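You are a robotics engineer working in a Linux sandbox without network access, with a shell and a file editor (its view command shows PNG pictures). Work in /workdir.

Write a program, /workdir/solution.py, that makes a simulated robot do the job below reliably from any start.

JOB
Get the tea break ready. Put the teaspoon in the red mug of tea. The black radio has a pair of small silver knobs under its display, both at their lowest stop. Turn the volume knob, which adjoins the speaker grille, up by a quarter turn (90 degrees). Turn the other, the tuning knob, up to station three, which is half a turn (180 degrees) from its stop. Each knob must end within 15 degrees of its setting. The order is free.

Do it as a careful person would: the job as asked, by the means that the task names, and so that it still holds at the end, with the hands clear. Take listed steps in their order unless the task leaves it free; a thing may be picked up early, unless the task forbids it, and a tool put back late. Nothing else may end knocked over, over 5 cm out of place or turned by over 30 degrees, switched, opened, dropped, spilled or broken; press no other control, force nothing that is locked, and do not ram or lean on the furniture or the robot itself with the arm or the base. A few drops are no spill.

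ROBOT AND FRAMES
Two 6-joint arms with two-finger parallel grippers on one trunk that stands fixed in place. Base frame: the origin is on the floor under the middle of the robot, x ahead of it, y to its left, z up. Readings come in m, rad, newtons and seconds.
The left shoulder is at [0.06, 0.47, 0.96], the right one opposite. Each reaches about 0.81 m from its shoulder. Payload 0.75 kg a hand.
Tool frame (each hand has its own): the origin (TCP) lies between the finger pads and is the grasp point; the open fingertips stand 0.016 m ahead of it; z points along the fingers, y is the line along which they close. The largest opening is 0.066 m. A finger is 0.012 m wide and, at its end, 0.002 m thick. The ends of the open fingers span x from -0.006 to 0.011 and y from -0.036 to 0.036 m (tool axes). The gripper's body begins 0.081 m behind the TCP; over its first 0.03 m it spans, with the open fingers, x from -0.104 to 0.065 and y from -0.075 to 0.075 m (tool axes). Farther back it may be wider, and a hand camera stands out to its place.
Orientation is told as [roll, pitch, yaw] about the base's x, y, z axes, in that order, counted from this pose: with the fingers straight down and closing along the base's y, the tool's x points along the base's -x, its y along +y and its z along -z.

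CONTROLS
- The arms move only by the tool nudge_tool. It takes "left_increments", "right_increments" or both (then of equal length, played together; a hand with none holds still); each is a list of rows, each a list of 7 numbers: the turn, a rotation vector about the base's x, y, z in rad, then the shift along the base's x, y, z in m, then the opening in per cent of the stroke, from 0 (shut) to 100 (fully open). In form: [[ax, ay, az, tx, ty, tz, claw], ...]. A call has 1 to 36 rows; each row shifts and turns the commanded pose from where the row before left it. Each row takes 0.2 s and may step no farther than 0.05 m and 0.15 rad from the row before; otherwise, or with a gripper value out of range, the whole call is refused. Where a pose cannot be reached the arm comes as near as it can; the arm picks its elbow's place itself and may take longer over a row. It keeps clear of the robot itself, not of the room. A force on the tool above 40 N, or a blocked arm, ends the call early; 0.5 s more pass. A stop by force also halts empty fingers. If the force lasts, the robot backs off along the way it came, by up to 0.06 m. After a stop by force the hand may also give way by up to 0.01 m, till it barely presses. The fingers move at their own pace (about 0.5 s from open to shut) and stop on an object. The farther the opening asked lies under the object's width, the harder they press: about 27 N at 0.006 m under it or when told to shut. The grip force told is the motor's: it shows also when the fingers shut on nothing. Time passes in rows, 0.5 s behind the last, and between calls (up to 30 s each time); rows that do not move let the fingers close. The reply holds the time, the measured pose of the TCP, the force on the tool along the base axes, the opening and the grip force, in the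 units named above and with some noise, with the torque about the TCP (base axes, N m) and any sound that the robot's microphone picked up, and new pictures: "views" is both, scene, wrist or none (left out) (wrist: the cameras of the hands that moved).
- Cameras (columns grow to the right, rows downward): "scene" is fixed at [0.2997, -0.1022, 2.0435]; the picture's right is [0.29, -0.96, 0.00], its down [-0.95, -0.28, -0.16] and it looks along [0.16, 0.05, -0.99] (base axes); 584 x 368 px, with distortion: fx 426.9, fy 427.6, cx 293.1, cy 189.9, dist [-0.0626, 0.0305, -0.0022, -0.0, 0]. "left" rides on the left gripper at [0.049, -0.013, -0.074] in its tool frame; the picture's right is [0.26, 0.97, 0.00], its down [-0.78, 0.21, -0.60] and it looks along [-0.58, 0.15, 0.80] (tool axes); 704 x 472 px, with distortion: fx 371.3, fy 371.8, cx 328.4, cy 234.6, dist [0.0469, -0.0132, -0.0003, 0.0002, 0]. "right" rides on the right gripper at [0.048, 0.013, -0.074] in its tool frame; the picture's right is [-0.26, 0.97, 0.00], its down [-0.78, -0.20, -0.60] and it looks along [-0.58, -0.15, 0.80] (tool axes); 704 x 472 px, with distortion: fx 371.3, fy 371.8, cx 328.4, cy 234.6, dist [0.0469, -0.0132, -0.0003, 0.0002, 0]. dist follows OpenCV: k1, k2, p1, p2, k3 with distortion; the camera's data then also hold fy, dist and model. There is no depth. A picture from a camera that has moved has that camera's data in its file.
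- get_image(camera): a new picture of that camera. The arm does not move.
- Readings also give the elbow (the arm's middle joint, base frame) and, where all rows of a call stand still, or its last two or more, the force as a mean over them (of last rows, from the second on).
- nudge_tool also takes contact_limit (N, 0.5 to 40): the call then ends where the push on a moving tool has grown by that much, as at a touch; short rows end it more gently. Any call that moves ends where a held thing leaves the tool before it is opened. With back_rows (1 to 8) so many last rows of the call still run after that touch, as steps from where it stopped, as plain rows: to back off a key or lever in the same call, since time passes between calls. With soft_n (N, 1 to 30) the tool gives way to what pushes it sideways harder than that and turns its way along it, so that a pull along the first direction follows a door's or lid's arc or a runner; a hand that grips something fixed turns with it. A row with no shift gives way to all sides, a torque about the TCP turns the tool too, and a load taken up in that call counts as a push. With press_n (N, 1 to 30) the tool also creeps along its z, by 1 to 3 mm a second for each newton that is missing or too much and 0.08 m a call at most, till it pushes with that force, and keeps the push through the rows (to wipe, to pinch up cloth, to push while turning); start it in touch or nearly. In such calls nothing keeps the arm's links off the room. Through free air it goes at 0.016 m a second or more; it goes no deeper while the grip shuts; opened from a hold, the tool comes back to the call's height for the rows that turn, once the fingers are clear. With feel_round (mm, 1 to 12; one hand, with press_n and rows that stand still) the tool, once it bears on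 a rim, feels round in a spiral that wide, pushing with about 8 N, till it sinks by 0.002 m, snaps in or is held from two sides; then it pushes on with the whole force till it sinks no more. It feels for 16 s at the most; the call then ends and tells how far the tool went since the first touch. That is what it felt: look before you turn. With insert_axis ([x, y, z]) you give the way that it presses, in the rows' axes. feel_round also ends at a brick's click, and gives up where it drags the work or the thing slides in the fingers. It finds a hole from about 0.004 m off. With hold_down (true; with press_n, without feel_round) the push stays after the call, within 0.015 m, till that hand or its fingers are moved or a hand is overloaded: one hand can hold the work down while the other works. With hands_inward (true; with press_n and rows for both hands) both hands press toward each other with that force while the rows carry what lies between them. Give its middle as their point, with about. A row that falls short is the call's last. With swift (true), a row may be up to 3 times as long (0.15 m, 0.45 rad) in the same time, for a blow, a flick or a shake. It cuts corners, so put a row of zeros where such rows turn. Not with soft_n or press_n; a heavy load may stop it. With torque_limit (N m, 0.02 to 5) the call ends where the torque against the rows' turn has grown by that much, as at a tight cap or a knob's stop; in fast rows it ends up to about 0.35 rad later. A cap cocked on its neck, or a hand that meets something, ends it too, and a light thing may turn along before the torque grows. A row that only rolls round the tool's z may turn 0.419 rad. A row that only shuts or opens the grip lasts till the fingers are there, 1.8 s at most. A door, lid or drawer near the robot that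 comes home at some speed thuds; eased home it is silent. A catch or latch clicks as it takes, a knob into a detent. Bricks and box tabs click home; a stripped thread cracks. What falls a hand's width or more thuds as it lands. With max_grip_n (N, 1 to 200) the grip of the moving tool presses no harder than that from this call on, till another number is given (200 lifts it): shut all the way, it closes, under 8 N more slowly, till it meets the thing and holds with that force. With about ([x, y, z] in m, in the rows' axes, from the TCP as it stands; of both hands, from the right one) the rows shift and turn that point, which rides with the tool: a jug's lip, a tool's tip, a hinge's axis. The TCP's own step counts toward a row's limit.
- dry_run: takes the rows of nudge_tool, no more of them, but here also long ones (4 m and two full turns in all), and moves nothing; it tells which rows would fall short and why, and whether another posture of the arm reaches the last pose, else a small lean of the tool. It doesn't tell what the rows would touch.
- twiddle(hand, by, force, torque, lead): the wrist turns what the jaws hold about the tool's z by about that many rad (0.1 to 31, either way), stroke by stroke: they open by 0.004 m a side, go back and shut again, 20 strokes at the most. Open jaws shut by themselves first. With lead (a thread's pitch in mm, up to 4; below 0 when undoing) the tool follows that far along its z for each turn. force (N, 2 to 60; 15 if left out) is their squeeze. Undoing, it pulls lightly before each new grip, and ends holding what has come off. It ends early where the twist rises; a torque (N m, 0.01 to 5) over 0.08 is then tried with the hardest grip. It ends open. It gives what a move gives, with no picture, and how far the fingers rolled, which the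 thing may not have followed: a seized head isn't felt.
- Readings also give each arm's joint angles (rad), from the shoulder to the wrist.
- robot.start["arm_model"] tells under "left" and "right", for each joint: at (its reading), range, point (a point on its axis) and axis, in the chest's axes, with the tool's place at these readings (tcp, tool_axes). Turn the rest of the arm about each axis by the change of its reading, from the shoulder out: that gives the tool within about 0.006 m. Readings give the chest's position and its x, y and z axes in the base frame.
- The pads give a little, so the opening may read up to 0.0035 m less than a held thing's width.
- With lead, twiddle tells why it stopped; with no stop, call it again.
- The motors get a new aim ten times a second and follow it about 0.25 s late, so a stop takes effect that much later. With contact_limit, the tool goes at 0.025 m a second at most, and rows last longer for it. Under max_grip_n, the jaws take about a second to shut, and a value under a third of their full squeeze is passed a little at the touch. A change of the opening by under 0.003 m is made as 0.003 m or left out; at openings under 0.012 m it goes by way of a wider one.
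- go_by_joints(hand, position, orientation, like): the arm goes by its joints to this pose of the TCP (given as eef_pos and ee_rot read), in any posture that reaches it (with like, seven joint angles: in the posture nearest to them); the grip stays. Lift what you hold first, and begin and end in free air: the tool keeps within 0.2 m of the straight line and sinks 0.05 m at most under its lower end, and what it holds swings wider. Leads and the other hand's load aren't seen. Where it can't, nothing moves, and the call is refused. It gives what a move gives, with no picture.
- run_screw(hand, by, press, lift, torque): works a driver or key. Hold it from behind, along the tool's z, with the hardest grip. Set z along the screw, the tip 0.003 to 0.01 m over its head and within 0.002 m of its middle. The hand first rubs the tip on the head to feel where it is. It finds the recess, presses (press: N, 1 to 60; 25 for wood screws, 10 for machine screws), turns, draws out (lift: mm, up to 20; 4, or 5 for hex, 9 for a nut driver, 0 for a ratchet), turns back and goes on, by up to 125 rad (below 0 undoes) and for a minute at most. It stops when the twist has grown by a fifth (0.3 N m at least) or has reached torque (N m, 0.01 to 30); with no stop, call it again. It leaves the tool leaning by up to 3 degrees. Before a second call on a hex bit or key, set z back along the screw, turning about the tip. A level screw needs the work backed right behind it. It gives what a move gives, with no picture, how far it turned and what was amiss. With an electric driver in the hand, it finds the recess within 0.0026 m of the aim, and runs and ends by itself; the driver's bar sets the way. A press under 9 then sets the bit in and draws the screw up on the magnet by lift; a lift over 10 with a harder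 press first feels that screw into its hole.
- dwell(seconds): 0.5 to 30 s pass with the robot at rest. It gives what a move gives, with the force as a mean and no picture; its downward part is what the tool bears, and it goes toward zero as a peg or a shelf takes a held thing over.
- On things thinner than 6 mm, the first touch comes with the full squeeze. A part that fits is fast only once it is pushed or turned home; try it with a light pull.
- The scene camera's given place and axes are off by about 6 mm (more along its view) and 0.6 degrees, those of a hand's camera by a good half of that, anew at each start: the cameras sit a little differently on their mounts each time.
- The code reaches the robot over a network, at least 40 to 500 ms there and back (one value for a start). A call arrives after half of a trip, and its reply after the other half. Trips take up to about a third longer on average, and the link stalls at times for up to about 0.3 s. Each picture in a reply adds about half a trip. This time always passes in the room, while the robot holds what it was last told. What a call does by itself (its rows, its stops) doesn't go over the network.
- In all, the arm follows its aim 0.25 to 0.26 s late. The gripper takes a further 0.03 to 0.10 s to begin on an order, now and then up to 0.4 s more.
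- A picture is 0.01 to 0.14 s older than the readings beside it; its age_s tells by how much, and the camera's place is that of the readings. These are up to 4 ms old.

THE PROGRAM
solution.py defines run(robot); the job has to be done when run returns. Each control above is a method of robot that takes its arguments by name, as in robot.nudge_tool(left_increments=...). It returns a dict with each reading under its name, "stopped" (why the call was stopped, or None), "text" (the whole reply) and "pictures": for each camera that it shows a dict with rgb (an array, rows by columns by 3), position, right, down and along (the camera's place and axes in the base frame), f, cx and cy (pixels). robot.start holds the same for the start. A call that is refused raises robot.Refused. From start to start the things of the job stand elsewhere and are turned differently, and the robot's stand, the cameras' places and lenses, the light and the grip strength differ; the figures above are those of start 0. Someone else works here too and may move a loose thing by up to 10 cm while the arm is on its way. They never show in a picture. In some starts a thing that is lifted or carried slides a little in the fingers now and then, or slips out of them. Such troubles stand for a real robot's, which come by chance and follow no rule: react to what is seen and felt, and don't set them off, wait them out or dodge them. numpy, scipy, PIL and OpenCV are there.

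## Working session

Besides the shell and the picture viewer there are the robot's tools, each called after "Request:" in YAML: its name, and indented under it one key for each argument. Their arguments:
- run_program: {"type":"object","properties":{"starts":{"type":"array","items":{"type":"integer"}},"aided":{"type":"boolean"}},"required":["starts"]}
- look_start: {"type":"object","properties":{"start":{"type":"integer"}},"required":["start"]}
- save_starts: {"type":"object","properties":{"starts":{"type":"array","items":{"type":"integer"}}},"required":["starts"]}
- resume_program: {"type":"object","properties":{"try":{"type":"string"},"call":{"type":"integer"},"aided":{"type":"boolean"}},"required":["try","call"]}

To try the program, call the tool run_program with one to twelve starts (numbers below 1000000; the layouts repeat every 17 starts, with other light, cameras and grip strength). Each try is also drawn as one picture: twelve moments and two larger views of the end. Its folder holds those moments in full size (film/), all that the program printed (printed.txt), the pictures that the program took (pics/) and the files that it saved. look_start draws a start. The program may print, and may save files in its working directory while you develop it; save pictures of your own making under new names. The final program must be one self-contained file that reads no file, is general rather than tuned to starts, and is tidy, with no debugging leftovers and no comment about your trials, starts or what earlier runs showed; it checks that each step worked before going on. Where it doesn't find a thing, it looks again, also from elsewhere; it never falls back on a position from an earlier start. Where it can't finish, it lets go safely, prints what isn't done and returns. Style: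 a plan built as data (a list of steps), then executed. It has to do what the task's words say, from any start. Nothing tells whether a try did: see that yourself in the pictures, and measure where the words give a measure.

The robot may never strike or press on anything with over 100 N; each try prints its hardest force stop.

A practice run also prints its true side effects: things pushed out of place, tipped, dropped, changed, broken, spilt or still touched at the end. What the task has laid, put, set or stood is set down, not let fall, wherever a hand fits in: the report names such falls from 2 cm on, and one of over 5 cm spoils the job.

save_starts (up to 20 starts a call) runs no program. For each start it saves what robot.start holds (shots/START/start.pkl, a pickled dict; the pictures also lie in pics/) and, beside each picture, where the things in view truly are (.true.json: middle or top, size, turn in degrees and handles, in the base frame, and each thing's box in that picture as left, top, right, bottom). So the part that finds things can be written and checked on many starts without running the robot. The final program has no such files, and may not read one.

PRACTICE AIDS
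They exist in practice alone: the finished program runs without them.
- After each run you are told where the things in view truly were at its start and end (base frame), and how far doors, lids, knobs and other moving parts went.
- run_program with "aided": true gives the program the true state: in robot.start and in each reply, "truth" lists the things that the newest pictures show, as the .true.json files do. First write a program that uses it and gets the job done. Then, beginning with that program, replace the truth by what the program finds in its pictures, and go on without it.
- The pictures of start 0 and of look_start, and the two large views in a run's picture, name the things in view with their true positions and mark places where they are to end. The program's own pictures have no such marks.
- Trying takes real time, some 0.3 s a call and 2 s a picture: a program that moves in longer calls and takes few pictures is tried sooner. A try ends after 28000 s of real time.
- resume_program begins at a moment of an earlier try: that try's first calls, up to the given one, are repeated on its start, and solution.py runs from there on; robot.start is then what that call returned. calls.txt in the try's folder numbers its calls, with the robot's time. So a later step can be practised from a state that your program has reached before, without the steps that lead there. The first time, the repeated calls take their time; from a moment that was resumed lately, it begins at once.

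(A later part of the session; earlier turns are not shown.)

Request:
run_program:
  starts: [18,19,20,23,25,27]
  aided: true

```text
start 18: the program ran to its end; ended at 87 s after 51 calls; force stops 0; side effects: none; picture: runs/021_start18/film.png
truly, at the start (base frame, m): teaspoon middle [0.478, 0.215, 0.917], turned 164.0 degrees; red mug middle [0.465, 0.101, 0.958], turned -153.0 degrees; site radio volume knob middle [0.721, -0.152, 0.966], turned to 0.0 degrees (shut 0.0, open 270.0); site radio tuning knob middle [0.721, -0.199, 0.966], turned to 0.0 degrees (shut 0.0, open 270.0); bread slice middle [0.36, -0.34, 0.917]; toaster browning dial middle [0.532, -0.48, 0.948], turned to 100.0 degrees (shut 0.0, open 250.0); toaster cancel button middle [0.535, -0.42, 0.948], slid to -0.0 (shut 0.0, open 0.002); lid middle [0.46, -0.1, 0.998], turned -90.0 degrees; toaster lever middle [0.641, -0.45, 1.036], slid to -0.0 (shut 0.0, open 0.076); yellow mug middle [0.406, 0.353, 0.958], turned -70.0 degrees; biscuit tin middle [0.46, -0.1, 0.952], turned -90.0 degrees; toaster middle [0.672, -0.45, 1.005], turned -90.0 degrees; microwave door middle [0.258, -0.884, 0.992], turned to 0.0 degrees (shut 0.0, open 100.0)
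truly, at the end (base frame, m): teaspoon middle [0.488, 0.091, 0.98], turned 90.0 degrees; red mug middle [0.465, 0.101, 0.958], turned -153.0 degrees; site radio volume knob middle [0.721, -0.152, 0.966], turned to 0.0 degrees (shut 0.0, open 270.0); site radio tuning knob middle [0.721, -0.199, 0.966], turned to 0.0 degrees (shut 0.0, open 270.0); blue mug middle [0.388, 0.636, 0.958], turned -130.0 degrees; yellow mug middle [0.406, 0.353, 0.958], turned -70.0 degrees; bread slice middle [0.36, -0.34, 0.917]; toaster browning dial middle [0.532, -0.48, 0.948], turned to 100.0 degrees (shut 0.0, open 250.0); toaster cancel button middle [0.535, -0.42, 0.948], slid to -0.0 (shut 0.0, open 0.002); milk mug middle [0.54, 0.631, 0.965], turned -90.0 degrees; microwave door middle [0.258, -0.884, 0.992], turned to 0.0 degrees (shut 0.0, open 100.0); kettle switch middle [0.583, 0.563, 0.948], turned to 0.0 degrees (shut 0.0, open 14.0); toaster lever middle [0.641, -0.45, 1.036], slid to -0.0 (shut 0.0, open 0.076)
truly, parts that move: site radio volume knob turns from 0 (shut) to 270 (open) degrees: 0 at the start, 0 to 0 on the way, 0 at the end; site radio tuning knob turns from 0 (shut) to 270 (open) degrees: 0 at the start, 0 to 0 on the way, 0 at the end; toaster browning dial turns from 0 (shut) to 250 (open) degrees: 100 at the start, 100 to 100 on the way, 100 at the end; toaster cancel button slides from 0 (shut) to 2 (open) mm: -0 at the start, -0 to -0 on the way, -0 at the end; toaster lever slides from 0 (shut) to 76 (open) mm: -0 at the start, -0 to -0 on the way, -0 at the end; microwave door turns from 0 (shut) to 100 (open) degrees: 0 at the start, 0 to 0 on the way, 0 at the end; kettle switch turns from 0 (shut) to 14 (open) degrees: 0 at the start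, 0 to 0 on the way, 0 at the end; kettle lid turns from 0 (shut) to 82 (open) degrees: -0 at the start, -0 to -0 on the way, -0 at the end
ok True
calls 52

start 19: the program ran to its end; ended at 85 s after 47 calls; force stops 0; side effects: none; picture: runs/021_start19/film.png
truly, at the start (base frame, m): teaspoon middle [0.542, 0.12, 0.917], turned 38.0 degrees; red mug middle [0.376, 0.07, 0.958], turned -35.0 degrees; site radio volume knob middle [0.771, -0.202, 0.966], turned to 0.0 degrees (shut 0.0, open 270.0); site radio tuning knob middle [0.771, -0.249, 0.966], turned to 0.0 degrees (shut 0.0, open 270.0); lid middle [0.51, -0.15, 0.998], turned -90.0 degrees; blue mug middle [0.438, 0.586, 0.958], turned -130.0 degrees; yellow mug middle [0.456, 0.303, 0.958], turned -70.0 degrees; biscuit tin middle [0.51, -0.15, 0.952], turned -90.0 degrees; bread slice middle [0.41, -0.39, 0.917]; milk mug middle [0.59, 0.581, 0.965], turned -90.0 degrees; kettle switch middle [0.633, 0.513, 0.948], turned to 0.0 degrees (shut 0.0, open 14.0)
truly, at the end (base frame, m): teaspoon middle [0.347, 0.065, 0.98], turned 49.0 degrees; red mug middle [0.376, 0.07, 0.958], turned -35.0 degrees; site radio volume knob middle [0.771, -0.202, 0.966], turned to 0.0 degrees (shut 0.0, open 270.0); site radio tuning knob middle [0.771, -0.249, 0.966], turned to 0.0 degrees (shut 0.0, open 270.0); bread slice middle [0.41, -0.39, 0.917]; yellow mug middle [0.456, 0.303, 0.958], turned -70.0 degrees; toaster browning dial middle [0.582, -0.53, 0.948], turned to 100.0 degrees (shut 0.0, open 250.0); toaster cancel button middle [0.585, -0.47, 0.948], slid to -0.0 (shut 0.0, open 0.002); microwave door middle [0.308, -0.934, 0.992], turned to 0.0 degrees (shut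 0.0, open 100.0)
truly, parts that move: site radio volume knob turns from 0 (shut) to 270 (open) degrees: 0 at the start, 0 to 0 on the way, 0 at the end; site radio tuning knob turns from 0 (shut) to 270 (open) degrees: 0 at the start, 0 to 0 on the way, 0 at the end; kettle switch turns from 0 (shut) to 14 (open) degrees: 0 at the start, 0 to 0 on the way, 0 at the end; toaster browning dial turns from 0 (shut) to 250 (open) degrees: 100 at the start, 100 to 100 on the way, 100 at the end; microwave door turns from 0 (shut) to 100 (open) degrees: 0 at the start, 0 to 0 on the way, 0 at the end; fan heater heat dial turns from 0 (shut) to 120 (open) degrees: 0 at the start, 0 to 0 on the way, 0 at the end; toaster cancel button slides from 0 (shut) to 2 (open) mm: -0 at the start, -0 to -0 on the way, -0 at the end
ok True
calls 48

start 20: the program ran to its end; ended at 76 s after 45 calls; force stops 0; side effects: none; picture: runs/021_start20/film.png
truly, at the start (base frame, m): teaspoon middle [0.392, 0.224, 0.917], turned 0.0 degrees; red mug middle [0.403, 0.12, 0.958], turned -38.0 degrees; site radio volume knob middle [0.721, -0.152, 0.966], turned to 0.0 degrees (shut 0.0, open 270.0); site radio tuning knob middle [0.721, -0.199, 0.966], turned to 0.0 degrees (shut 0.0, open 270.0); yellow mug middle [0.406, 0.353, 0.958], turned -70.0 degrees; lid middle [0.46, -0.1, 0.998], turned -90.0 degrees; blue mug middle [0.388, 0.636, 0.958], turned -130.0 degrees; biscuit tin middle [0.46, -0.1, 0.952], turned -90.0 degrees; bread slice middle [0.36, -0.34, 0.917]; milk mug middle [0.54, 0.631, 0.965], turned -90.0 degrees; kettle switch middle [0.583, 0.563, 0.948], turned to 0.0 degrees (shut 0.0, open 14.0); blue dish cloth middle [0.56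, 0.32, 0.913], its own corners [[0.5, 0.381, 0.911], [0.499, 0.376, 0.913], [0.502, 0.376, 0.914], [0.506, 0.38, 0.916]], 26% lying open; kettle lid middle [0.681, 0.615, 1.125], turned to -0.0 degrees (shut 0.0, open 82.0); kettle middle [0.68, 0.587, 1.024], turned -90.0 degrees
truly, at the end (base frame, m): teaspoon middle [0.376, 0.108, 0.982], turned 68.0 degrees; red mug middle [0.403, 0.12, 0.958], turned -38.0 degrees; site radio volume knob middle [0.721, -0.152, 0.966], turned to 0.0 degrees (shut 0.0, open 270.0); site radio tuning knob middle [0.721, -0.199, 0.966], turned to 0.0 degrees (shut 0.0, open 270.0); blue mug middle [0.388, 0.636, 0.958], turned -130.0 degrees; yellow mug middle [0.406, 0.353, 0.958], turned -70.0 degrees; bread slice middle [0.36, -0.34, 0.917]; toaster browning dial middle [0.532, -0.48, 0.948], turned to 100.0 degrees (shut 0.0, open 250.0); milk mug middle [0.54, 0.631, 0.965], turned -90.0 degrees; toaster cancel button middle [0.535, -0.42, 0.948], slid to -0.0 (shut 0.0, open 0.002); microwave door middle [0.258, -0.884, 0.992], turned to 0.0 degrees (shut 0.0, open 100.0); kettle switch middle [0.583, 0.563, 0.948], turned to 0.0 degrees (shut 0.0, open 14.0); toaster lever middle [0.641, -0.45, 1.036], slid to -0.0 (shut 0.0, open 0.076); kettle lid middle [0.681, 0.615, 1.125], turned to -0.0 degrees (shut 0.0, open 82.0)
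truly, parts that move: site radio volume knob turns from 0 (shut) to 270 (open) degrees: 0 at the start, 0 to 0 on the way, 0 at the end; site radio tuning knob turns from 0 (shut) to 270 (open) degrees: 0 at the start, 0 to 0 on the way, 0 at the end; kettle switch turns from 0 (shut) to 14 (open) degrees: 0 at the start, 0 to 0 on the way, 0 at the end; kettle lid turns from 0 (shut) to 82 (open) degrees: -0 at the start, -0 to -0 on the way, -0 at the end; toaster browning dial turns from 0 (shut) to 250 (open) degrees: 100 at the start, 100 to 100 on the way, 100 at the end; microwave door turns from 0 (shut) to 100 (open) degrees: 0 at the start, 0 to 0 on the way, 0 at the end; toaster lever slides from 0 (shut) to 76 (open) mm: -0 at the start, -0 to -0 on the way, -0 at the end; fan heater heat dial turns from 0 (shut) to 120 (open) degrees: 0 at the start, 0 to 0 on the way, 0 at the end
ok True
calls 46

start 23: the program ran to its end; ended at 73 s after 46 calls; force stops 0; side effects: none; picture: runs/021_start23/film.png
truly, at the start (base frame, m): teaspoon middle [0.417, 0.113, 0.917], turned -23.0 degrees; red mug middle [0.506, -0.028, 0.958], turned -13.0 degrees; site radio volume knob middle [0.721, -0.252, 0.966], turned to 0.0 degrees (shut 0.0, open 270.0); site radio tuning knob middle [0.721, -0.299, 0.966], turned to 0.0 degrees (shut 0.0, open 270.0); lid middle [0.46, -0.2, 0.998], turned -90.0 degrees; blue mug middle [0.388, 0.536, 0.958], turned -130.0 degrees; biscuit tin middle [0.46, -0.2, 0.952], turned -90.0 degrees; yellow mug middle [0.406, 0.253, 0.958], turned -70.0 degrees; milk mug middle [0.54, 0.531, 0.965], turned -90.0 degrees; kettle switch middle [0.583, 0.463, 0.948], turned to 0.0 degrees (shut 0.0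, open 14.0); bread slice middle [0.36, -0.44, 0.917]; kettle lid middle [0.681, 0.515, 1.125], turned to -0.0 degrees (shut 0.0, open 82.0); kettle middle [0.68, 0.487, 1.024], turned -90.0 degrees
truly, at the end (base frame, m): teaspoon middle [0.513, -0.018, 0.982], turned -173.0 degrees; red mug middle [0.506, -0.028, 0.958], turned -13.0 degrees; site radio volume knob middle [0.721, -0.252, 0.966], turned to 0.0 degrees (shut 0.0, open 270.0); site radio tuning knob middle [0.721, -0.299, 0.966], turned to 0.0 degrees (shut 0.0, open 270.0); blue mug middle [0.388, 0.536, 0.958], turned -130.0 degrees; bread slice middle [0.36, -0.44, 0.917]; milk mug middle [0.54, 0.531, 0.965], turned -90.0 degrees; toaster browning dial middle [0.532, -0.58, 0.948], turned to 100.0 degrees (shut 0.0, open 250.0); toaster cancel button middle [0.535, -0.52, 0.948], slid to -0.0 (shut 0.0, open 0.002); yellow mug middle [0.406, 0.253, 0.958], turned -70.0 degrees; kettle switch middle [0.583, 0.463, 0.948], turned to 0.0 degrees (shut 0.0, open 14.0); toaster lever middle [0.641, -0.55, 1.036], slid to -0.0 (shut 0.0, open 0.076); kettle lid middle [0.681, 0.515, 1.125], turned to -0.0 degrees (shut 0.0, open 82.0); lid middle [0.46, -0.2, 0.998], turned -90.0 degrees
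truly, parts that move: site radio volume knob turns from 0 (shut) to 270 (open) degrees: 0 at the start, 0 to 0 on the way, 0 at the end; site radio tuning knob turns from 0 (shut) to 270 (open) degrees: 0 at the start, 0 to 0 on the way, 0 at the end; kettle switch turns from 0 (shut) to 14 (open) degrees: 0 at the start, 0 to 0 on the way, 0 at the end; kettle lid turns from 0 (shut) to 82 (open) degrees: -0 at the start, -0 to -0 on the way, -0 at the end; toaster browning dial turns from 0 (shut) to 250 (open) degrees: 100 at the start, 100 to 100 on the way, 100 at the end; toaster lever slides from 0 (shut) to 76 (open) mm: -0 at the start, -0 to -0 on the way, -0 at the end; fan heater heat dial turns from 0 (shut) to 120 (open) degrees: 0 at the start, 0 to 0 on the way, 0 at the end; toaster cancel button slides from 0 (shut) to 2 (open) mm: -0 at the start, -0 to -0 on the way, -0 at the end
ok True
calls 47

start 25: the program ran to its end; ended at 81 s after 48 calls; force stops 0; side effects: none; picture: runs/021_start25/film.png
truly, at the start (base frame, m): teaspoon middle [0.506, 0.133, 0.917], turned -3.0 degrees; red mug middle [0.331, -0.009, 0.958], turned 79.0 degrees; site radio volume knob middle [0.721, -0.252, 0.966], turned to 0.0 degrees (shut 0.0, open 270.0); site radio tuning knob middle [0.721, -0.299, 0.966], turned to 0.0 degrees (shut 0.0, open 270.0); lid middle [0.46, -0.2, 0.998], turned -90.0 degrees; blue mug middle [0.388, 0.536, 0.958], turned -130.0 degrees; biscuit tin middle [0.46, -0.2, 0.952], turned -90.0 degrees; yellow mug middle [0.406, 0.252, 0.958], turned -70.0 degrees; milk mug middle [0.54, 0.531, 0.965], turned -90.0 degrees; kettle switch middle [0.584, 0.462, 0.948], turned to 0.0 degrees (shut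 0.0, open 14.0); bread slice middle [0.36, -0.44, 0.917]; kettle lid middle [0.681, 0.514, 1.125], turned to -0.0 degrees (shut 0.0, open 82.0); kettle middle [0.68, 0.486, 1.024], turned -90.0 degrees
truly, at the end (base frame, m): teaspoon middle [0.322, -0.049, 0.981], turned 47.0 degrees; red mug middle [0.331, -0.009, 0.958], turned 79.0 degrees; site radio volume knob middle [0.721, -0.252, 0.966], turned to 0.0 degrees (shut 0.0, open 270.0); site radio tuning knob middle [0.721, -0.299, 0.966], turned to 0.0 degrees (shut 0.0, open 270.0); blue mug middle [0.388, 0.536, 0.958], turned -130.0 degrees; bread slice middle [0.36, -0.44, 0.917]; milk mug middle [0.54, 0.531, 0.965], turned -90.0 degrees; toaster browning dial middle [0.531, -0.58, 0.948], turned to 100.0 degrees (shut 0.0, open 250.0); toaster cancel button middle [0.535, -0.52, 0.948], slid to -0.0 (shut 0.0, open 0.002); yellow mug middle [0.406, 0.252, 0.958], turned -70.0 degrees; kettle switch middle [0.584, 0.462, 0.948], turned to 0.0 degrees (shut 0.0, open 14.0); toaster lever middle [0.641, -0.55, 1.036], slid to -0.0 (shut 0.0, open 0.076); lid middle [0.46, -0.2, 0.998], turned -90.0 degrees
truly, parts that move: site radio volume knob turns from 0 (shut) to 270 (open) degrees: 0 at the start, 0 to 0 on the way, 0 at the end; site radio tuning knob turns from 0 (shut) to 270 (open) degrees: 0 at the start, 0 to 0 on the way, 0 at the end; kettle switch turns from 0 (shut) to 14 (open) degrees: 0 at the start, 0 to 0 on the way, 0 at the end; kettle lid turns from 0 (shut) to 82 (open) degrees: -0 at the start, -0 to -0 on the way, -0 at the end; toaster browning dial turns from 0 (shut) to 250 (open) degrees: 100 at the start, 100 to 100 on the way, 100 at the end; toaster lever slides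 from 0 (shut) to 76 (open) mm: -0 at the start, -0 to -0 on the way, -0 at the end; fan heater heat dial turns from 0 (shut) to 120 (open) degrees: 0 at the start, 0 to 0 on the way, 0 at the end; toaster cancel button slides from 0 (shut) to 2 (open) mm: -0 at the start, -0 to -0 on the way, -0 at the end
ok True
calls 49

start 27: the program ran to its end; ended at 72 s after 47 calls; force stops 0; side effects: none; picture: runs/021_start27/film.png
truly, at the start (base frame, m): teaspoon middle [0.487, 0.152, 0.917], turned -170.0 degrees; red mug middle [0.453, 0.043, 0.958], turned 66.0 degrees; site radio volume knob middle [0.721, -0.202, 0.966], turned to 0.0 degrees (shut 0.0, open 270.0); site radio tuning knob middle [0.721, -0.249, 0.966], turned to 0.0 degrees (shut 0.0, open 270.0); blue mug middle [0.388, 0.586, 0.958], turned -130.0 degrees; lid middle [0.46, -0.15, 0.998], turned -90.0 degrees; yellow mug middle [0.406, 0.303, 0.958], turned -70.0 degrees; biscuit tin middle [0.46, -0.15, 0.952], turned -90.0 degrees; milk mug middle [0.54, 0.581, 0.965], turned -90.0 degrees; kettle switch middle [0.583, 0.513, 0.948], turned to 0.0 degrees (shut 0.0, open 14.0); bread slice middle [0.36, -0.39, 0.917]; kettle lid middle [0.681, 0.565, 1.125], turned to -0.0 degrees (shut 0.0, open 82.0); blue dish cloth middle [0.56, 0.27, 0.913], its own corners [[0.5, 0.331, 0.911], [0.499, 0.326, 0.913], [0.502, 0.326, 0.914], [0.506, 0.33, 0.916]], 26% lying open; kettle middle [0.68, 0.537, 1.024], turned -90.0 degrees
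truly, at the end (base frame, m): teaspoon middle [0.465, 0.016, 0.98], turned 113.0 degrees; red mug middle [0.453, 0.043, 0.958], turned 66.0 degrees; site radio volume knob middle [0.721, -0.202, 0.966], turned to 0.0 degrees (shut 0.0, open 270.0); site radio tuning knob middle [0.721, -0.249, 0.966], turned to 0.0 degrees (shut 0.0, open 270.0); blue mug middle [0.388, 0.586, 0.958], turned -130.0 degrees; bread slice middle [0.36, -0.39, 0.917]; yellow mug middle [0.406, 0.303, 0.958], turned -70.0 degrees; toaster browning dial middle [0.532, -0.53, 0.948], turned to 100.0 degrees (shut 0.0, open 250.0); milk mug middle [0.54, 0.581, 0.965], turned -90.0 degrees; toaster cancel button middle [0.535, -0.47, 0.948], slid to -0.0 (shut 0.0, open 0.002); kettle switch middle [0.583, 0.513, 0.948], turned to 0.0 degrees (shut 0.0, open 14.0); toaster lever middle [0.641, -0.5, 1.036], slid to -0.0 (shut 0.0, open 0.076); kettle lid middle [0.681, 0.565, 1.125], turned to -0.0 degrees (shut 0.0, open 82.0); microwave door middle [0.258, -0.934, 0.992], turned to 0.0 degrees (shut 0.0, open 100.0)
truly, parts that move: site radio volume knob turns from 0 (shut) to 270 (open) degrees: 0 at the start, 0 to 0 on the way, 0 at the end; site radio tuning knob turns from 0 (shut) to 270 (open) degrees: 0 at the start, 0 to 0 on the way, 0 at the end; kettle switch turns from 0 (shut) to 14 (open) degrees: 0 at the start, 0 to 0 on the way, 0 at the end; kettle lid turns from 0 (shut) to 82 (open) degrees: -0 at the start, -0 to -0 on the way, -0 at the end; toaster browning dial turns from 0 (shut) to 250 (open) degrees: 100 at the start, 100 to 100 on the way, 100 at the end; toaster lever slides from 0 (shut) to 76 (open) mm: -0 at the start, -0 to -0 on the way, -0 at the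 end; microwave door turns from 0 (shut) to 100 (open) degrees: 0 at the start, 0 to 0 on the way, 0 at the end; toaster cancel button slides from 0 (shut) to 2 (open) mm: -0 at the start, -0 to -0 on the way, -0 at the end
ok True
calls 48
```

```bash
cd /workdir && ls && wc -l src/* && cat dev/build.py && cat dev/dbg.py && cat dev/x11.py && cat dev/x5.py
```

```text
dev
pics
runs
shots
solution.py
src
start0
v
  233 src/10_core.py
  306 src/20_arm.py
  111 src/40_radio_eye.py
  148 src/50_radio.py
  258 src/60_table_eye.py
  203 src/70_spoon_plan.py
  298 src/80_spoon.py
   20 src/90_main.py
 1577 total
import glob,sys
src=''.join(open(f).read() for f in sorted(glob.glob('/workdir/src/*.py')))
open('/workdir/dev/sol.py','w').write(src)
if len(sys.argv)>1:
    extra='' if sys.argv[1]=='final' else ''.join(open('/workdir/dev/'+f).read() for f in sys.argv[1:])
    open('/workdir/solution.py','w').write(src+extra)


# ---- development only
import pickle as _pickle, traceback as _tb
np.set_printoptions(precision=3, suppress=True, linewidth=200)
import builtins as _b
_out = []
def print(*a, **k):
    import io
    f = io.StringIO(); _b.print(*a, file=f, **k); _out.append(f.getvalue())
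class Logged:
    def __init__(s, robot):
        s._r = robot; s.start = robot.start; s.Refused = robot.Refused; s.log = [('start', {}, dict(robot.start))]; s.last = robot.start
    def __getattr__(s, name):
        f = getattr(s._r, name)
        def call(**kw):
            r = f(**kw); s.log.append((name, kw, dict(r))); s.last = r
            if r.get('stopped') or 'out of reach' in r['text']: print('  [call %d]' % (len(s.log) - 1), r.get('stopped'), [l[:150] for l in r['text'].split('\n') if 'out of reach' in l])
            snd = [l for l in r['text'].split('\n') if 'sound' in l or 'heard' in l]
            if snd: print('  [call %d]' % (len(s.log) - 1), snd)
            return r
        return call
    def note(s, *a): s.log[-1][2].setdefault('notes', []).append(a)
    def peek(s, side):
        r = s.get_image(camera=side); T = s.truth(r).get('teaspoon')
        if T: print('      truth', T['centre'], T.get('yaw'), T.get('tilt'), T.get('foot_top_z'))
    def truth(s, r=None): return {t['name']: t for t in (r or s.last).get('truth', [])}
def logged(fn):
    def run(robot):
        r = Logged(robot)
        try: fn(r)
        except Exception: print(_tb.format_exc()[-1200:]); _b.print(_tb.format_exc()[-120:])
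        finally: _pickle.dump(r.log, open('log.pkl', 'wb')); open('dbg.txt', 'w').write(''.join(_out)); _b.print('calls', len(r.log))
    return run
def knobR(t,phi):
    t=np.radians(t);z=np.array([np.cos(t),0,-np.sin(t)]);y=np.array([0,1,0.]);x=np.cross(y,z)
    return turn([np.radians(phi),0,0])@np.c_[x,y,z]
def graspR(sdir,a):
    s=heading(sdir*DEG);a=a*DEG
    z=-np.cos(a)*Z+np.sin(a)*s; y=np.cross(Z,s)
    return np.c_[np.cross(y,z),y,z]
def jgo(h,pos,rot):
    q=h.arm.solve(Pose(np.array(pos,float),rot),h.joints)
    if h.arm.room(q)<0: print('unreachable',pos,q); return False
    return h.follow([q])
@logged
def run(robot):
    H=[Hand(robot,s) for s in ('left','right')]
    for h in H:h.look(robot.start)
    S=Teaspoon(robot,H)
    _b.print('ok',carry_out(Step('spoon',S.put_in_mug,S.recover,3)))
    for h in H:h.withdraw()
@logged
def run(robot):
    H=Hand(robot,'right');H.look(robot.start)
    R=Radio(H);R.find();print('found',R.pose.pos,len(robot.log))
    R.set_knob('volume',90*DEG);print(len(robot.log))
    R.set_knob('tuning',180*DEG);print(len(robot.log))
```

```bash
cd /workdir && cat src/10_core.py src/20_arm.py
```

```text
"""Tea break: stand the teaspoon in the red mug, and set the radio's two knobs.

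Lengths are in metres and angles in radians, in the robot's base frame unless a
name says otherwise. An orientation is a matrix whose columns are a frame's axes.
"""
from collections import namedtuple

import cv2
import numpy as np
from scipy import ndimage
from scipy.optimize import least_squares
from scipy.spatial.transform import Rotation

X, Y, Z = np.eye(3)
DEG = np.pi / 180
COUNTER = 0.91                      # height of the counter's top


class Trouble(Exception):
    """A step didn't work out."""


# ---------------------------------------------------------------- geometry

Pose = namedtuple("Pose", "pos rot")


def turn(vector):
    """The matrix of a rotation vector."""
    return cv2.Rodrigues(np.asarray(vector, float))[0]


def turn_between(start, end):
    """The rotation vector that takes one orientation to another."""
    return Rotation.from_matrix(end @ start.T).as_rotvec()


def unit(vector):
    return vector / np.linalg.norm(vector, axis=-1, keepdims=True)


def wrap(angle):
    return (angle + np.pi) % (2 * np.pi) - np.pi


def heading(angle):
    return np.array([np.cos(angle), np.sin(angle), 0.0])


def place(pose, points):
    """Points of a frame, told in the base frame. The pose may be a stack of poses."""
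    origin = pose.pos[:, None] if pose.pos.ndim > 1 else pose.pos
    return origin + np.asarray(points) @ np.swapaxes(pose.rot, -1, -2)


def within(pose, points):
    """Points of the base frame, told in a frame. The pose may be a stack of poses."""
    origin = pose.pos[:, None] if pose.pos.ndim > 1 else pose.pos
    return (np.asarray(points) - origin) @ pose.rot


def shifted(pose, shift):
    return Pose(pose.pos + shift, pose.rot)


def between(start, end, part):
    """The pose that lies this part of the straight way from start to end."""
    return Pose(start.pos + part * (end.pos - start.pos),
                turn(part * turn_between(start.rot, end.rot)) @ start.rot)


def polyline(corners, pieces):
    """The line through these corners, each stretch cut into short segments."""
    corners = np.asarray(corners, float)
    parts = np.linspace(0.08, 0.92, pieces + 1)[:, None]
    points = corners[:-1, None] + parts * np.diff(corners, axis=0)[:, None]
    return np.stack([points[:, :-1], points[:, 1:]], axis=2).reshape(-1, 2, 3)


def circle(centre, first, second, radius, pieces):
    """A circle as short segments, running from the first axis to the second."""
    angles = np.linspace(0, 2 * np.pi, pieces + 1)[:, None]
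    points = centre + radius * (np.cos(angles) * first + np.sin(angles) * second)
    return np.stack([points[:-1], points[1:]], axis=1)


# ---------------------------------------------------------------- pictures

class View:
    """A picture together with its camera."""

    def __init__(self, picture):
        self.rgb = cv2.GaussianBlur(np.asarray(picture["rgb"], np.float32), (0, 0), 0.8)
        self.grey = self.rgb.mean(axis=2)
        self.camera = Pose(np.array(picture["position"], float),
                           np.column_stack([picture[k] for k in ("right", "down", "along")]))
        self.focal = np.array([picture["f"], picture.get("fy", picture["f"])], float)
        self.centre = np.array([picture["cx"], picture["cy"]], float)
        self.dist = np.array(picture.get("dist", np.zeros(5)), float)
        self.clear = np.ones(self.grey.shape, np.float32)     # 0 where the fingers hide the room

    def project(self, points):
        local = within(self.camera, points)
        flat = local[..., :2] / np.maximum(local[..., 2:], 1e-3)
        u, v = flat[..., 0], flat[..., 1]
        k1, k2, p1, p2, k3 = self.dist
        r2 = np.minimum(u * u + v * v, 1.8)
        gain = 1 + r2 * (k1 + r2 * (k2 + r2 * k3))
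        bent = np.stack([u * gain + 2 * p1 * u * v + p2 * (r2 + 2 * u * u),
                         v * gain + 2 * p2 * u * v + p1 * (r2 + 2 * v * v)], axis=-1)
        return bent * self.focal + self.centre

    def rays(self, pixels):
        flat = (np.asarray(pixels, float).reshape(-1, 1, 2) - self.centre) / self.focal
        flat = cv2.undistortPoints(flat, np.eye(3), self.dist).reshape(-1, 2)
        rays = np.column_stack([flat, np.ones(len(flat))]) @ self.camera.rot.T
        return unit(rays).reshape(*np.shape(pixels)[:-1], 3)

    def on_level(self, pixels, height):
        """Where these pixels' rays meet a level plane."""
        rays = self.rays(pixels)
        return self.camera.pos + rays * (height - self.camera.pos[2]) / rays[..., 2:]

    def sees(self, pixels):
        return sample(self.clear, pixels, cv2.BORDER_CONSTANT) > 0.99


def sample(image, pixels, outside=cv2.BORDER_REPLICATE):
    """The image's values at these pixels."""
    spots = np.clip(pixels, -9, 9999).astype(np.float32).reshape(-1, 2)
    block = np.resize(spots, (len(spots) // 512 + 1, 512, 2))
    values = cv2.remap(image, block, None, cv2.INTER_LINEAR, borderMode=outside)
    return values.reshape(-1, *image.shape[2:])[:len(spots)].reshape(np.shape(pixels)[:-1] + image.shape[2:])


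def likeness(image, valid, pattern):
    """The correlation of a pattern with each place of an image, over the valid pixels alone."""
    valid, pattern = valid.astype(np.float32), pattern.astype(np.float32)
    image, ones = (image - image.mean()).astype(np.float32) * valid, np.ones_like(pattern)

    def total(values, weights):
        return cv2.matchTemplate(values, weights, cv2.TM_CCORR)

    count = np.maximum(total(valid, ones), 1)
    seen, meant = total(image, ones), total(valid, pattern)
    both = total(image, pattern) - seen * meant / count
    seen_spread = total(image ** 2, ones) - seen ** 2 / count + 0.002 * pattern.size
    meant_spread = total(valid, pattern ** 2) - meant ** 2 / count + 0.002 * pattern.size
    return both / np.sqrt(np.abs(seen_spread * meant_spread)) * np.sqrt(count / pattern.size)


def edge_marks(view, segments):
    """The segments' middles in the picture, and the normals to their right."""
    ends = view.project(segments)
    along = unit(ends[:, 1] - ends[:, 0] + 1e-9)
    return ends.mean(axis=1), np.column_stack([-along[:, 1], along[:, 0]])


def brighter(image):
    """A measure of edges: how much brighter the image is on a line's right than on its left."""
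    return lambda spots, step: sample(image, spots + step) - sample(image, spots - step)


def differing(image):
    """A measure of edges: how much a colour image differs between a line's two sides."""
    return lambda spots, step: np.sqrt((brighter(image)(spots, step) ** 2).mean(axis=-1))


def by_parts(measures, lengths):
    """A measure of edges that has another measure for each part of an outline."""
    cuts = np.cumsum(lengths)[:-1]
    return lambda spots, step: np.concatenate([
        measure(*part) for measure, *part in zip(measures, np.split(spots, cuts), np.split(step, cuts))])


def search_outline(view, edge, outline, guesses, reach, strong):
    """Slide each guess's outline over the picture; give the best guess and its shift in pixels.

    An outline is a set of short segments; edge measures the picture across them, and
    counts in full from the value strong on.
    """
    steps = np.arange(-reach, reach + 1, 2.0)
    shifts = np.stack(np.meshgrid(steps, steps), axis=-1).reshape(-1, 2)
    best = (-np.inf, None, None)
    for guess in guesses:
        middles, normals = edge_marks(view, outline(guess))
        spots = middles[:, None] + shifts
        scores = (np.tanh(edge(spots, 2 * normals[:, None]) / strong) * view.sees(spots)).sum(axis=0)
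        if scores.max() > best[0]:
            best = (scores.max(), guess, shifts[scores.argmax()])
    return best[1:]


Fit = namedtuple("Fit", "value seen matched")


def fit_outline(view, edge, outline, guess, spread, least, reaches=(6, 4, 2.5, 2.5), shift=0, slack=1.5):
    """Adjust an outline's parameters till it lies on the picture's edges.

    spread is how far each parameter may be from the guess, least the weakest edge
    that counts. The result tells which segments are in sight, and which of them lie
    within slack pixels of an edge.
    """
    value = guess = np.array(guess, float)
    for reach in reaches:
        middles, normals = edge_marks(view, outline(value))
        middles, shift = middles + shift, 0
        offsets = np.arange(-reach, reach + 0.01, 0.25)
        spots = middles[:, None] + offsets[:, None] * normals[:, None]
        rise = edge(spots, normals[:, None])
        found = spots[np.arange(len(spots)), rise.argmax(axis=1)]
        seen = view.sees(spots).all(axis=1)
        usable = seen & (rise.max(axis=1) > least)

        def misses(trial):
            return ((view.project(outline(trial)).mean(axis=1) - found) * normals).sum(axis=1)

        def costs(scaled):
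            miss = misses(guess + scaled * spread)[usable]
            soft = 0.25 * reach
            return np.r_[np.sign(miss) * soft * np.sqrt(np.log1p((miss / soft) ** 2)), 0.7 * scaled]

        if usable.sum() < 8:
            return Fit(value, seen, np.zeros_like(seen))
        first = least_squares(lambda s: np.r_[misses(guess + s * spread)[usable], s],
                              (value - guess) / spread, loss="soft_l1", max_nfev=10).x
        value = guess + least_squares(costs, first, max_nfev=15).x * spread
    return Fit(value, seen, usable & (np.abs(misses(value)) < slack))


def share(fit, part=slice(None)):
    """The share of an outline's visible segments that lie on an edge."""
    return fit.matched[part].sum() / max(fit.seen[part].sum(), 1)


# ---------------------------------------------------------------- arms

STROKE = 0.066                      # widest opening of a gripper
TIP = np.array([0.004, 0.0, 0.016])  # middle between the fingertips, in the tool frame
FINGERS_DOWN = np.diag([-1.0, 1.0, -1.0])
JOINT_PLAY = np.array([1.5, 19.0, 4.0, 1.5, 2.0, 2.0]) * 1e-3   # how far friction lets a joint lag
LAG_TRUST = np.array([0.6, 1.0, 0.7, 0.5, 0.5, 0.5])            # how much one move tells of the lag
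LEAST_BEND = 0.45                   # of the elbow: a straighter arm can't be steered finely
LEAST_WRIST_BEND = 0.2


class Arm:
    """The kinematics of one arm."""

    def __init__(self, start, side):
        model = start["arm_model"][side]
        chest = Pose(np.array(start["chest position"]), np.array(start["chest axes"]).T)
        self.used = [i for i, axis in enumerate(model["axis"]) if np.linalg.norm(axis) > 0.5]
        self.home = np.array(model["at"])[self.used]
        self.low, self.high = np.array(model["range"])[self.used].T
        self.points = place(chest, model["point"])[self.used]
        self.axes = unit(np.array(model["axis"])[self.used]) @ chest.rot.T
        axes = Rotation.from_matrix(chest.rot @ np.array(model["tool_axes"]).T).as_matrix()
        self.tool = Pose(place(chest, model["tcp"]), axes)
        self.upright = self.chain(np.zeros(6))

    def chain(self, joints):
        """The tool's pose, and a point on each joint's axis with that axis."""
        rot, pos, points, axes = np.eye(3), np.zeros(3), [], []
        for point, axis, angle in zip(self.points, self.axes, joints - self.home):
            points.append(rot @ point + pos)
            axes.append(rot @ axis)
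            rot = rot @ turn(axis * angle)
            pos = points[-1] - rot @ point
        return Pose(rot @ self.tool.pos + pos, rot @ self.tool.rot), np.array(points), np.array(axes)

    def pose(self, joints):
        return self.chain(joints)[0]

    def steer(self, joints, goal, weight):
        """The error of the tool's pose, and how each joint moves the tool. Turns count by weight."""
        pose, points, axes = self.chain(joints)
        error = np.r_[goal.pos - pose.pos, weight * turn_between(pose.rot, goal.rot)]
        return error, np.vstack([np.cross(axes, pose.pos - points).T, weight * axes.T])

    def postures(self, goals):
        """The joint angles for many poses at once, with the elbow up; out of reach, it is straight."""
        tool, (_, shoulder, elbow, _, wrist, _), axes = self.upright
        upper, fore = np.linalg.norm(elbow - shoulder), np.linalg.norm(wrist - elbow)
        crank = np.arcsin((elbow - shoulder)[0] / upper)
        x, y, z = (goals.pos - np.linalg.norm(tool.pos - wrist) * goals.rot[..., 2] - shoulder).T
        bend = np.arccos(np.clip((x * x + y * y + z * z - upper ** 2 - fore ** 2) / (2 * upper * fore), -1, 1))
        lean = np.arctan2(np.hypot(x, y), z) - np.arctan2(fore * np.sin(bend), upper + fore * np.cos(bend))
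        forearm = Rotation.from_euler("ZY", np.stack([np.arctan2(y, x), lean + bend], axis=-1))
        wrist_angles = (forearm.inv() * Rotation.from_matrix(goals.rot)).as_euler("ZYZ").T
        return np.stack([np.arctan2(y, x), lean - crank, bend + crank, *wrist_angles], axis=-1) * axes.sum(axis=1)

    def solve(self, goal, near=None):
        """The joint angles for a pose that lie next to the given ones; None if there are none."""
        joints = self.postures(goal) if near is None else np.array(near, float)
        for _ in range(40):
            error, jacobian = self.steer(joints, goal, 0.2)
            if np.linalg.norm(error) < 2e-5:
                return joints
            step = jacobian.T @ np.linalg.solve(jacobian @ jacobian.T + 2e-6 * np.eye(6), error)
            joints = joints + step * min(1.0, 0.3 / np.abs(step).max())
            joints[2] = max(joints[2], 0.22)
        return None

    def room(self, joints):
        """How far postures are from the nearest joint limit, and from a straight elbow or wrist."""
        limits = np.minimum(joints - self.low, self.high - joints).min(axis=-1)
        return np.minimum(limits, np.minimum(joints[..., 2] - LEAST_BEND, joints[..., 4] - LEAST_WRIST_BEND))


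def finger_outline(opening):
    """The edges of both fingers near their tips, as the hand's camera sees them (tool frame)."""
    pad = opening / 2 - 0.0002
    upper = [[0.0134, pad + 0.0141, -0.009], [0.0089, pad + 0.0023, 0.016]]
    lower = [[0.0089, pad, 0.016], [-0.0008, pad, 0.016], [-0.0106, pad + 0.0027, -0.009]]
    finger = np.vstack([polyline(upper, 14), polyline(lower[:2], 6), polyline(lower[1:], 14)])
    return np.vstack([finger, (finger * [1, -1, 1])[:, ::-1]])


def finger_cover(view, tool, opening):
    """Mark the part of a hand camera's picture that the fingers hide."""
    pad = opening / 2 - 0.001
    finger = np.array([[0.0100, pad, 0.017], [0.0100, pad + 0.004, 0.017], [-0.0018, pad, 0.017],
                       [0.0190, pad + 0.026, -0.030], [-0.0200, pad + 0.003, -0.030],
                       [0.0240, pad + 0.045, -0.045], [-0.0330, pad + 0.002, -0.060],
                       [0.0290, pad + 0.002, -0.036], [0.0200, pad + 0.060, -0.066]])
    for side in (1, -1):
        corners = np.clip(view.project(place(tool, finger * [1, side, 1])), -4000, 4000)
        cv2.fillConvexPoly(view.clear, cv2.convexHull(corners.astype(np.int32)), 0)


class Hand:
    """One arm with its gripper and camera.

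    The joints come to rest behind their command, by an amount that depends on the way
    they last moved. The hand keeps track of that lag and aims past a goal by as much.
    """

    def __init__(self, robot, side):
        self.robot, self.side = robot, side
        self.arm = Arm(robot.start, side)
        self.joints = np.array(robot.start[side + "_joint angles"])[self.arm.used]
        self.read(robot.start)
        self.aim = self.joints.copy()           # the commanded joint angles
        self.sag = np.zeros(6)                  # the middle of each joint's lag
        self.opening = self.width               # the commanded opening
        self.camera_shift = None                # error of the camera's mount, in the tool frame

    def read(self, reply):
        angles = Rotation.from_euler("xyz", reply[self.side + "_ee_rot"])
        self.pose = Pose(np.array(reply[self.side + "_eef_pos"]), angles.as_matrix() @ FINGERS_DOWN)
        self.width = reply[self.side + "_grip_width"]
        self.force = np.array(reply[self.side + "_contact_force"])
        told = np.array(reply[self.side + "_joint angles"])[self.arm.used]
        solved = self.arm.solve(self.pose, told)
        self.joints = told if solved is None or np.abs(solved - told).max() > 0.02 else solved

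    def send(self, aims, rest=1, **limits):
        """Command these joint angles row by row. Tell whether all rows ran."""
        claw = float(np.clip(100 * self.opening / STROKE, 0, 100))
        poses = [self.arm.pose(joints) for joints in [self.aim, *aims]]
        rows = [[*map(float, turn_between(a.rot, b.rot)), *map(float, b.pos - a.pos), claw]
                for a, b in zip(poses, poses[1:])] + [[0.0] * 6 + [claw]] * rest
        for first in range(0, len(rows), 36):
            reply = self.robot.nudge_tool(**{self.side + "_increments": rows[first:first + 36]}, **limits)
            self.read(reply)
            if reply["stopped"] or "out of reach" in reply["text"]:
                self.aim = self.joints - self.sag
                return False
        self.aim = np.array([self.aim, *aims][-1])
        return True

    def follow(self, postures, pace=0.025, **limits):
        """Go through these postures, at most pace metres a row. Tell whether the hand got through."""
        aims, aim, passed, ways = [], self.aim, self.joints, np.zeros(6)
        for posture in postures:
            moves = np.abs(posture - passed) > 0.0006
            ways = np.where(moves, np.sign(posture - passed), ways)
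            goal = np.where(moves, posture - self.sag + ways * JOINT_PLAY, aim)
            goal = np.clip(goal, self.arm.low + 0.002, self.arm.high - 0.002)
            a, b = self.arm.pose(aim), self.arm.pose(goal)
            rows = max(np.linalg.norm(b.pos - a.pos) / pace, np.abs(goal - aim).max() / 0.12,
                       np.linalg.norm(turn_between(a.rot, b.rot)) / 0.1, 0.5)
            aims += list(np.linspace(aim, goal, int(np.ceil(rows)) + 1)[1:])
            aim, passed = goal, np.where(moves, posture, passed)
        before = self.joints
        if not self.send(aims, **limits):
            return False
        lag = self.joints - self.aim
        sag = np.where(ways != 0, lag + ways * JOINT_PLAY, np.clip(self.sag, lag - JOINT_PLAY, lag + JOINT_PLAY))
        stuck = (ways != 0) & ((self.joints - before) * ways < 0.0004)
        self.sag += LAG_TRUST * (sag - self.sag) - 0.1 * stuck * ways * JOINT_PLAY
        return True

    def go_through(self, postures, pace=0.025, **limits):
        if not self.follow(postures, pace, **limits):
            raise Trouble(f"the {self.side} arm was stopped on its way")

    def straight_way(self, goal, start=None):
        """Postures along the straight way to a pose; None if the arm can't keep to it."""
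        joints = self.joints if start is None else start
        origin = self.arm.pose(joints)
        count = max(np.linalg.norm(goal.pos - origin.pos) / 0.02,
                    np.linalg.norm(turn_between(origin.rot, goal.rot)) / 0.1, 1)
        way = []
        for part in np.linspace(0, 1, int(np.ceil(count)) + 1)[1:]:
            joints = self.arm.solve(between(origin, goal, part), joints)
            if joints is None or (joints < self.arm.low).any() or (joints > self.arm.high).any():
                return None
            way.append(joints)
        return way

    def go(self, goal, pace=0.025):
        """Move straight to a pose."""
        way = self.straight_way(goal)
        if way is None:
            raise Trouble(f"the {self.side} arm can't reach a pose that it needs")
        self.go_through(way, pace)

    def swing_to(self, joints):
        """Go to a posture through free air. This also tells the arm its command anew."""
        goal = self.arm.pose(joints)
        like = np.zeros(7)
        like[self.arm.used] = joints
        angles = Rotation.from_matrix(goal.rot @ FINGERS_DOWN).as_euler("xyz")
        try:
            reply = self.robot.go_by_joints(hand=self.side, position=goal.pos.tolist(),
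                                            orientation=angles.tolist(), like=like.tolist())
        except self.robot.Refused as refusal:
            raise Trouble(f"the {self.side} arm has no way to go: {refusal}") from None
        ways = np.sign(joints - self.joints) * (np.abs(joints - self.joints) > 0.06)
        self.read(reply)
        self.aim = self.joints.copy() if reply["stopped"] else np.array(joints)
        self.sag = self.joints - self.aim + ways * JOINT_PLAY
        if reply["stopped"]:
            raise Trouble(f"the {self.side} arm was stopped on its way")

    def settle(self, goal, tolerance=0.001):
        """Correct what a move left over, to a tolerance along each of the tool's axes.

        The shoulder is the coarsest joint: it is spared where a slight tilt does as well.
        """
        weight = 0.012
        for _ in range(8):
            error, jacobian = self.arm.steer(self.joints, goal, weight)
            if (np.abs(error[:3] @ goal.rot) < tolerance).all() and np.linalg.norm(error[3:]) < weight * 3 * DEG:
                return
            for free in (np.arange(6) != 1, np.full(6, True)):
                damped = np.vstack([jacobian * free, 0.003 * np.eye(6)])
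                step = np.linalg.lstsq(damped, np.r_[error, np.zeros(6)], rcond=None)[0]
                if np.linalg.norm(error - jacobian @ step) < weight * 2.5 * DEG:
                    break
            self.go_through([self.joints + step], 0.01, rest=2)

    def touch_down(self, spot, depth):
        """Lower the hand step by step over a spot till it rests lightly on something; tell whether it does."""
        step, heights, pushes = 0.003, [self.pose.pos[2]] * 3, [self.force[2]] * 2
        for count in range(1, int(depth / step) + 2):
            shift = 0.4 * (spot - self.pose.pos) * [1, 1, 0] - step * Z
            before, aim = self.aim, self.arm.solve(shifted(self.arm.pose(self.aim), shift), self.aim)
            if aim is None or not self.send([aim]):
                raise Trouble(f"the {self.side} arm was stopped on its way down")
            heights.append(self.pose.pos[2])
            pushes.append(self.force[2])
            print('' if count > 1 else '      steps', '%.1f/%.0f' % (1000 * (heights[-1] - spot[2]), self.force[2]), end='')  # DBG
            pushed = count > 1 and pushes[-1] > 10 and pushes[-1] - pushes[-3] > 6 and heights[-2] - heights[-1] < step / 2
            if pushed or count > 2 and heights[-4] - heights[-1] < step / 2:
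                self.send([before])
                return True
        return False

    def withdraw(self):
        """Back off from whatever the hand is at, rise, and go to rest beside the work."""
        if self.pose.pos[2] < COUNTER + 0.2:
            self.follow(self.straight_way(shifted(self.pose, -0.05 * self.pose.rot[:, 2])) or [])
            reach = np.linalg.norm((self.pose.pos - self.arm.upright[1][1])[:2])
            self.follow([self.joints - max(COUNTER + 0.25 - self.pose.pos[2], 0) / reach * (np.arange(6) == 1)], 0.04)
        rest = np.array([0.25, 0.53 if self.side == "left" else -0.53, COUNTER + 0.27])
        if np.linalg.norm(self.pose.pos - rest) > 0.03:
            self.swing_to(self.arm.solve(Pose(rest, turn(-Y * 10 * DEG) @ FINGERS_DOWN)))

    def rolled_from(self, pose):
        """How far the tool is turned round its own axis, from that pose."""
        return turn_between(pose.rot, self.pose.rot) @ self.pose.rot[:, 2]

    def eased(self):
        """The command with the strain taken off the shoulder, so that friction holds it where it is."""
        return np.where(np.arange(6) == 1, self.joints - self.sag, self.aim)

    def roll(self, angle):
        """Turn the wrist's last joint alone."""
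        goal = self.eased()
        goal[5] = self.joints[5] + angle
        if not self.send(np.linspace(self.eased(), goal, int(abs(angle) / 0.1) + 2)):
            raise Trouble(f"the {self.side} wrist was stopped")

    def grip(self, opening, force=200):
        """Move the fingers alone; give the width at which they come to rest."""
        self.opening = opening
        self.send([self.eased()], rest=4, max_grip_n=force)
        return self.width

    def squeeze(self, opening):
        """Move the fingers alone, and keep the arm's push."""
        self.opening = opening
        self.send([], rest=6)
        return self.width

    def open(self):
        if self.width < STROKE - 0.002:
            self.grip(STROKE)

    def look(self, reply=None):
        """A picture of the hand's camera, with the camera's place corrected."""
        reply = reply or self.robot.get_image(camera=self.side)
        if self.side + "_eef_pos" in reply:
            self.read(reply)
        view = View(reply["pictures"][self.side])
        if self.camera_shift is None and self.width > 0.9 * STROKE:
            self.calibrate(view)
        if self.camera_shift is not None:
            view.camera = shifted(view.camera, self.pose.rot @ self.camera_shift)
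        finger_cover(view, self.pose, self.width)
        return view

    def calibrate(self, view):
        """Find where the camera sits on its mount, from where it sees the open fingers."""
        fingers = finger_outline(self.width)

        def outline(shift):
            return place(self.pose, fingers - shift)

        along = within(Pose(np.zeros(3), self.pose.rot), view.camera.rot[:, 2])
        guesses = [along * depth for depth in np.arange(-0.009, 0.01, 0.0015)]
        guess, shift = search_outline(view, brighter(view.grey), outline, guesses, 40, 25)
        fit = fit_outline(view, brighter(view.grey), outline, guess, np.full(3, 0.01), 5, shift=shift)
        half = len(fingers) // 2
        if min(share(fit, slice(half)), share(fit, slice(half, None))) > 0.6:
            self.camera_shift = fit.value
```

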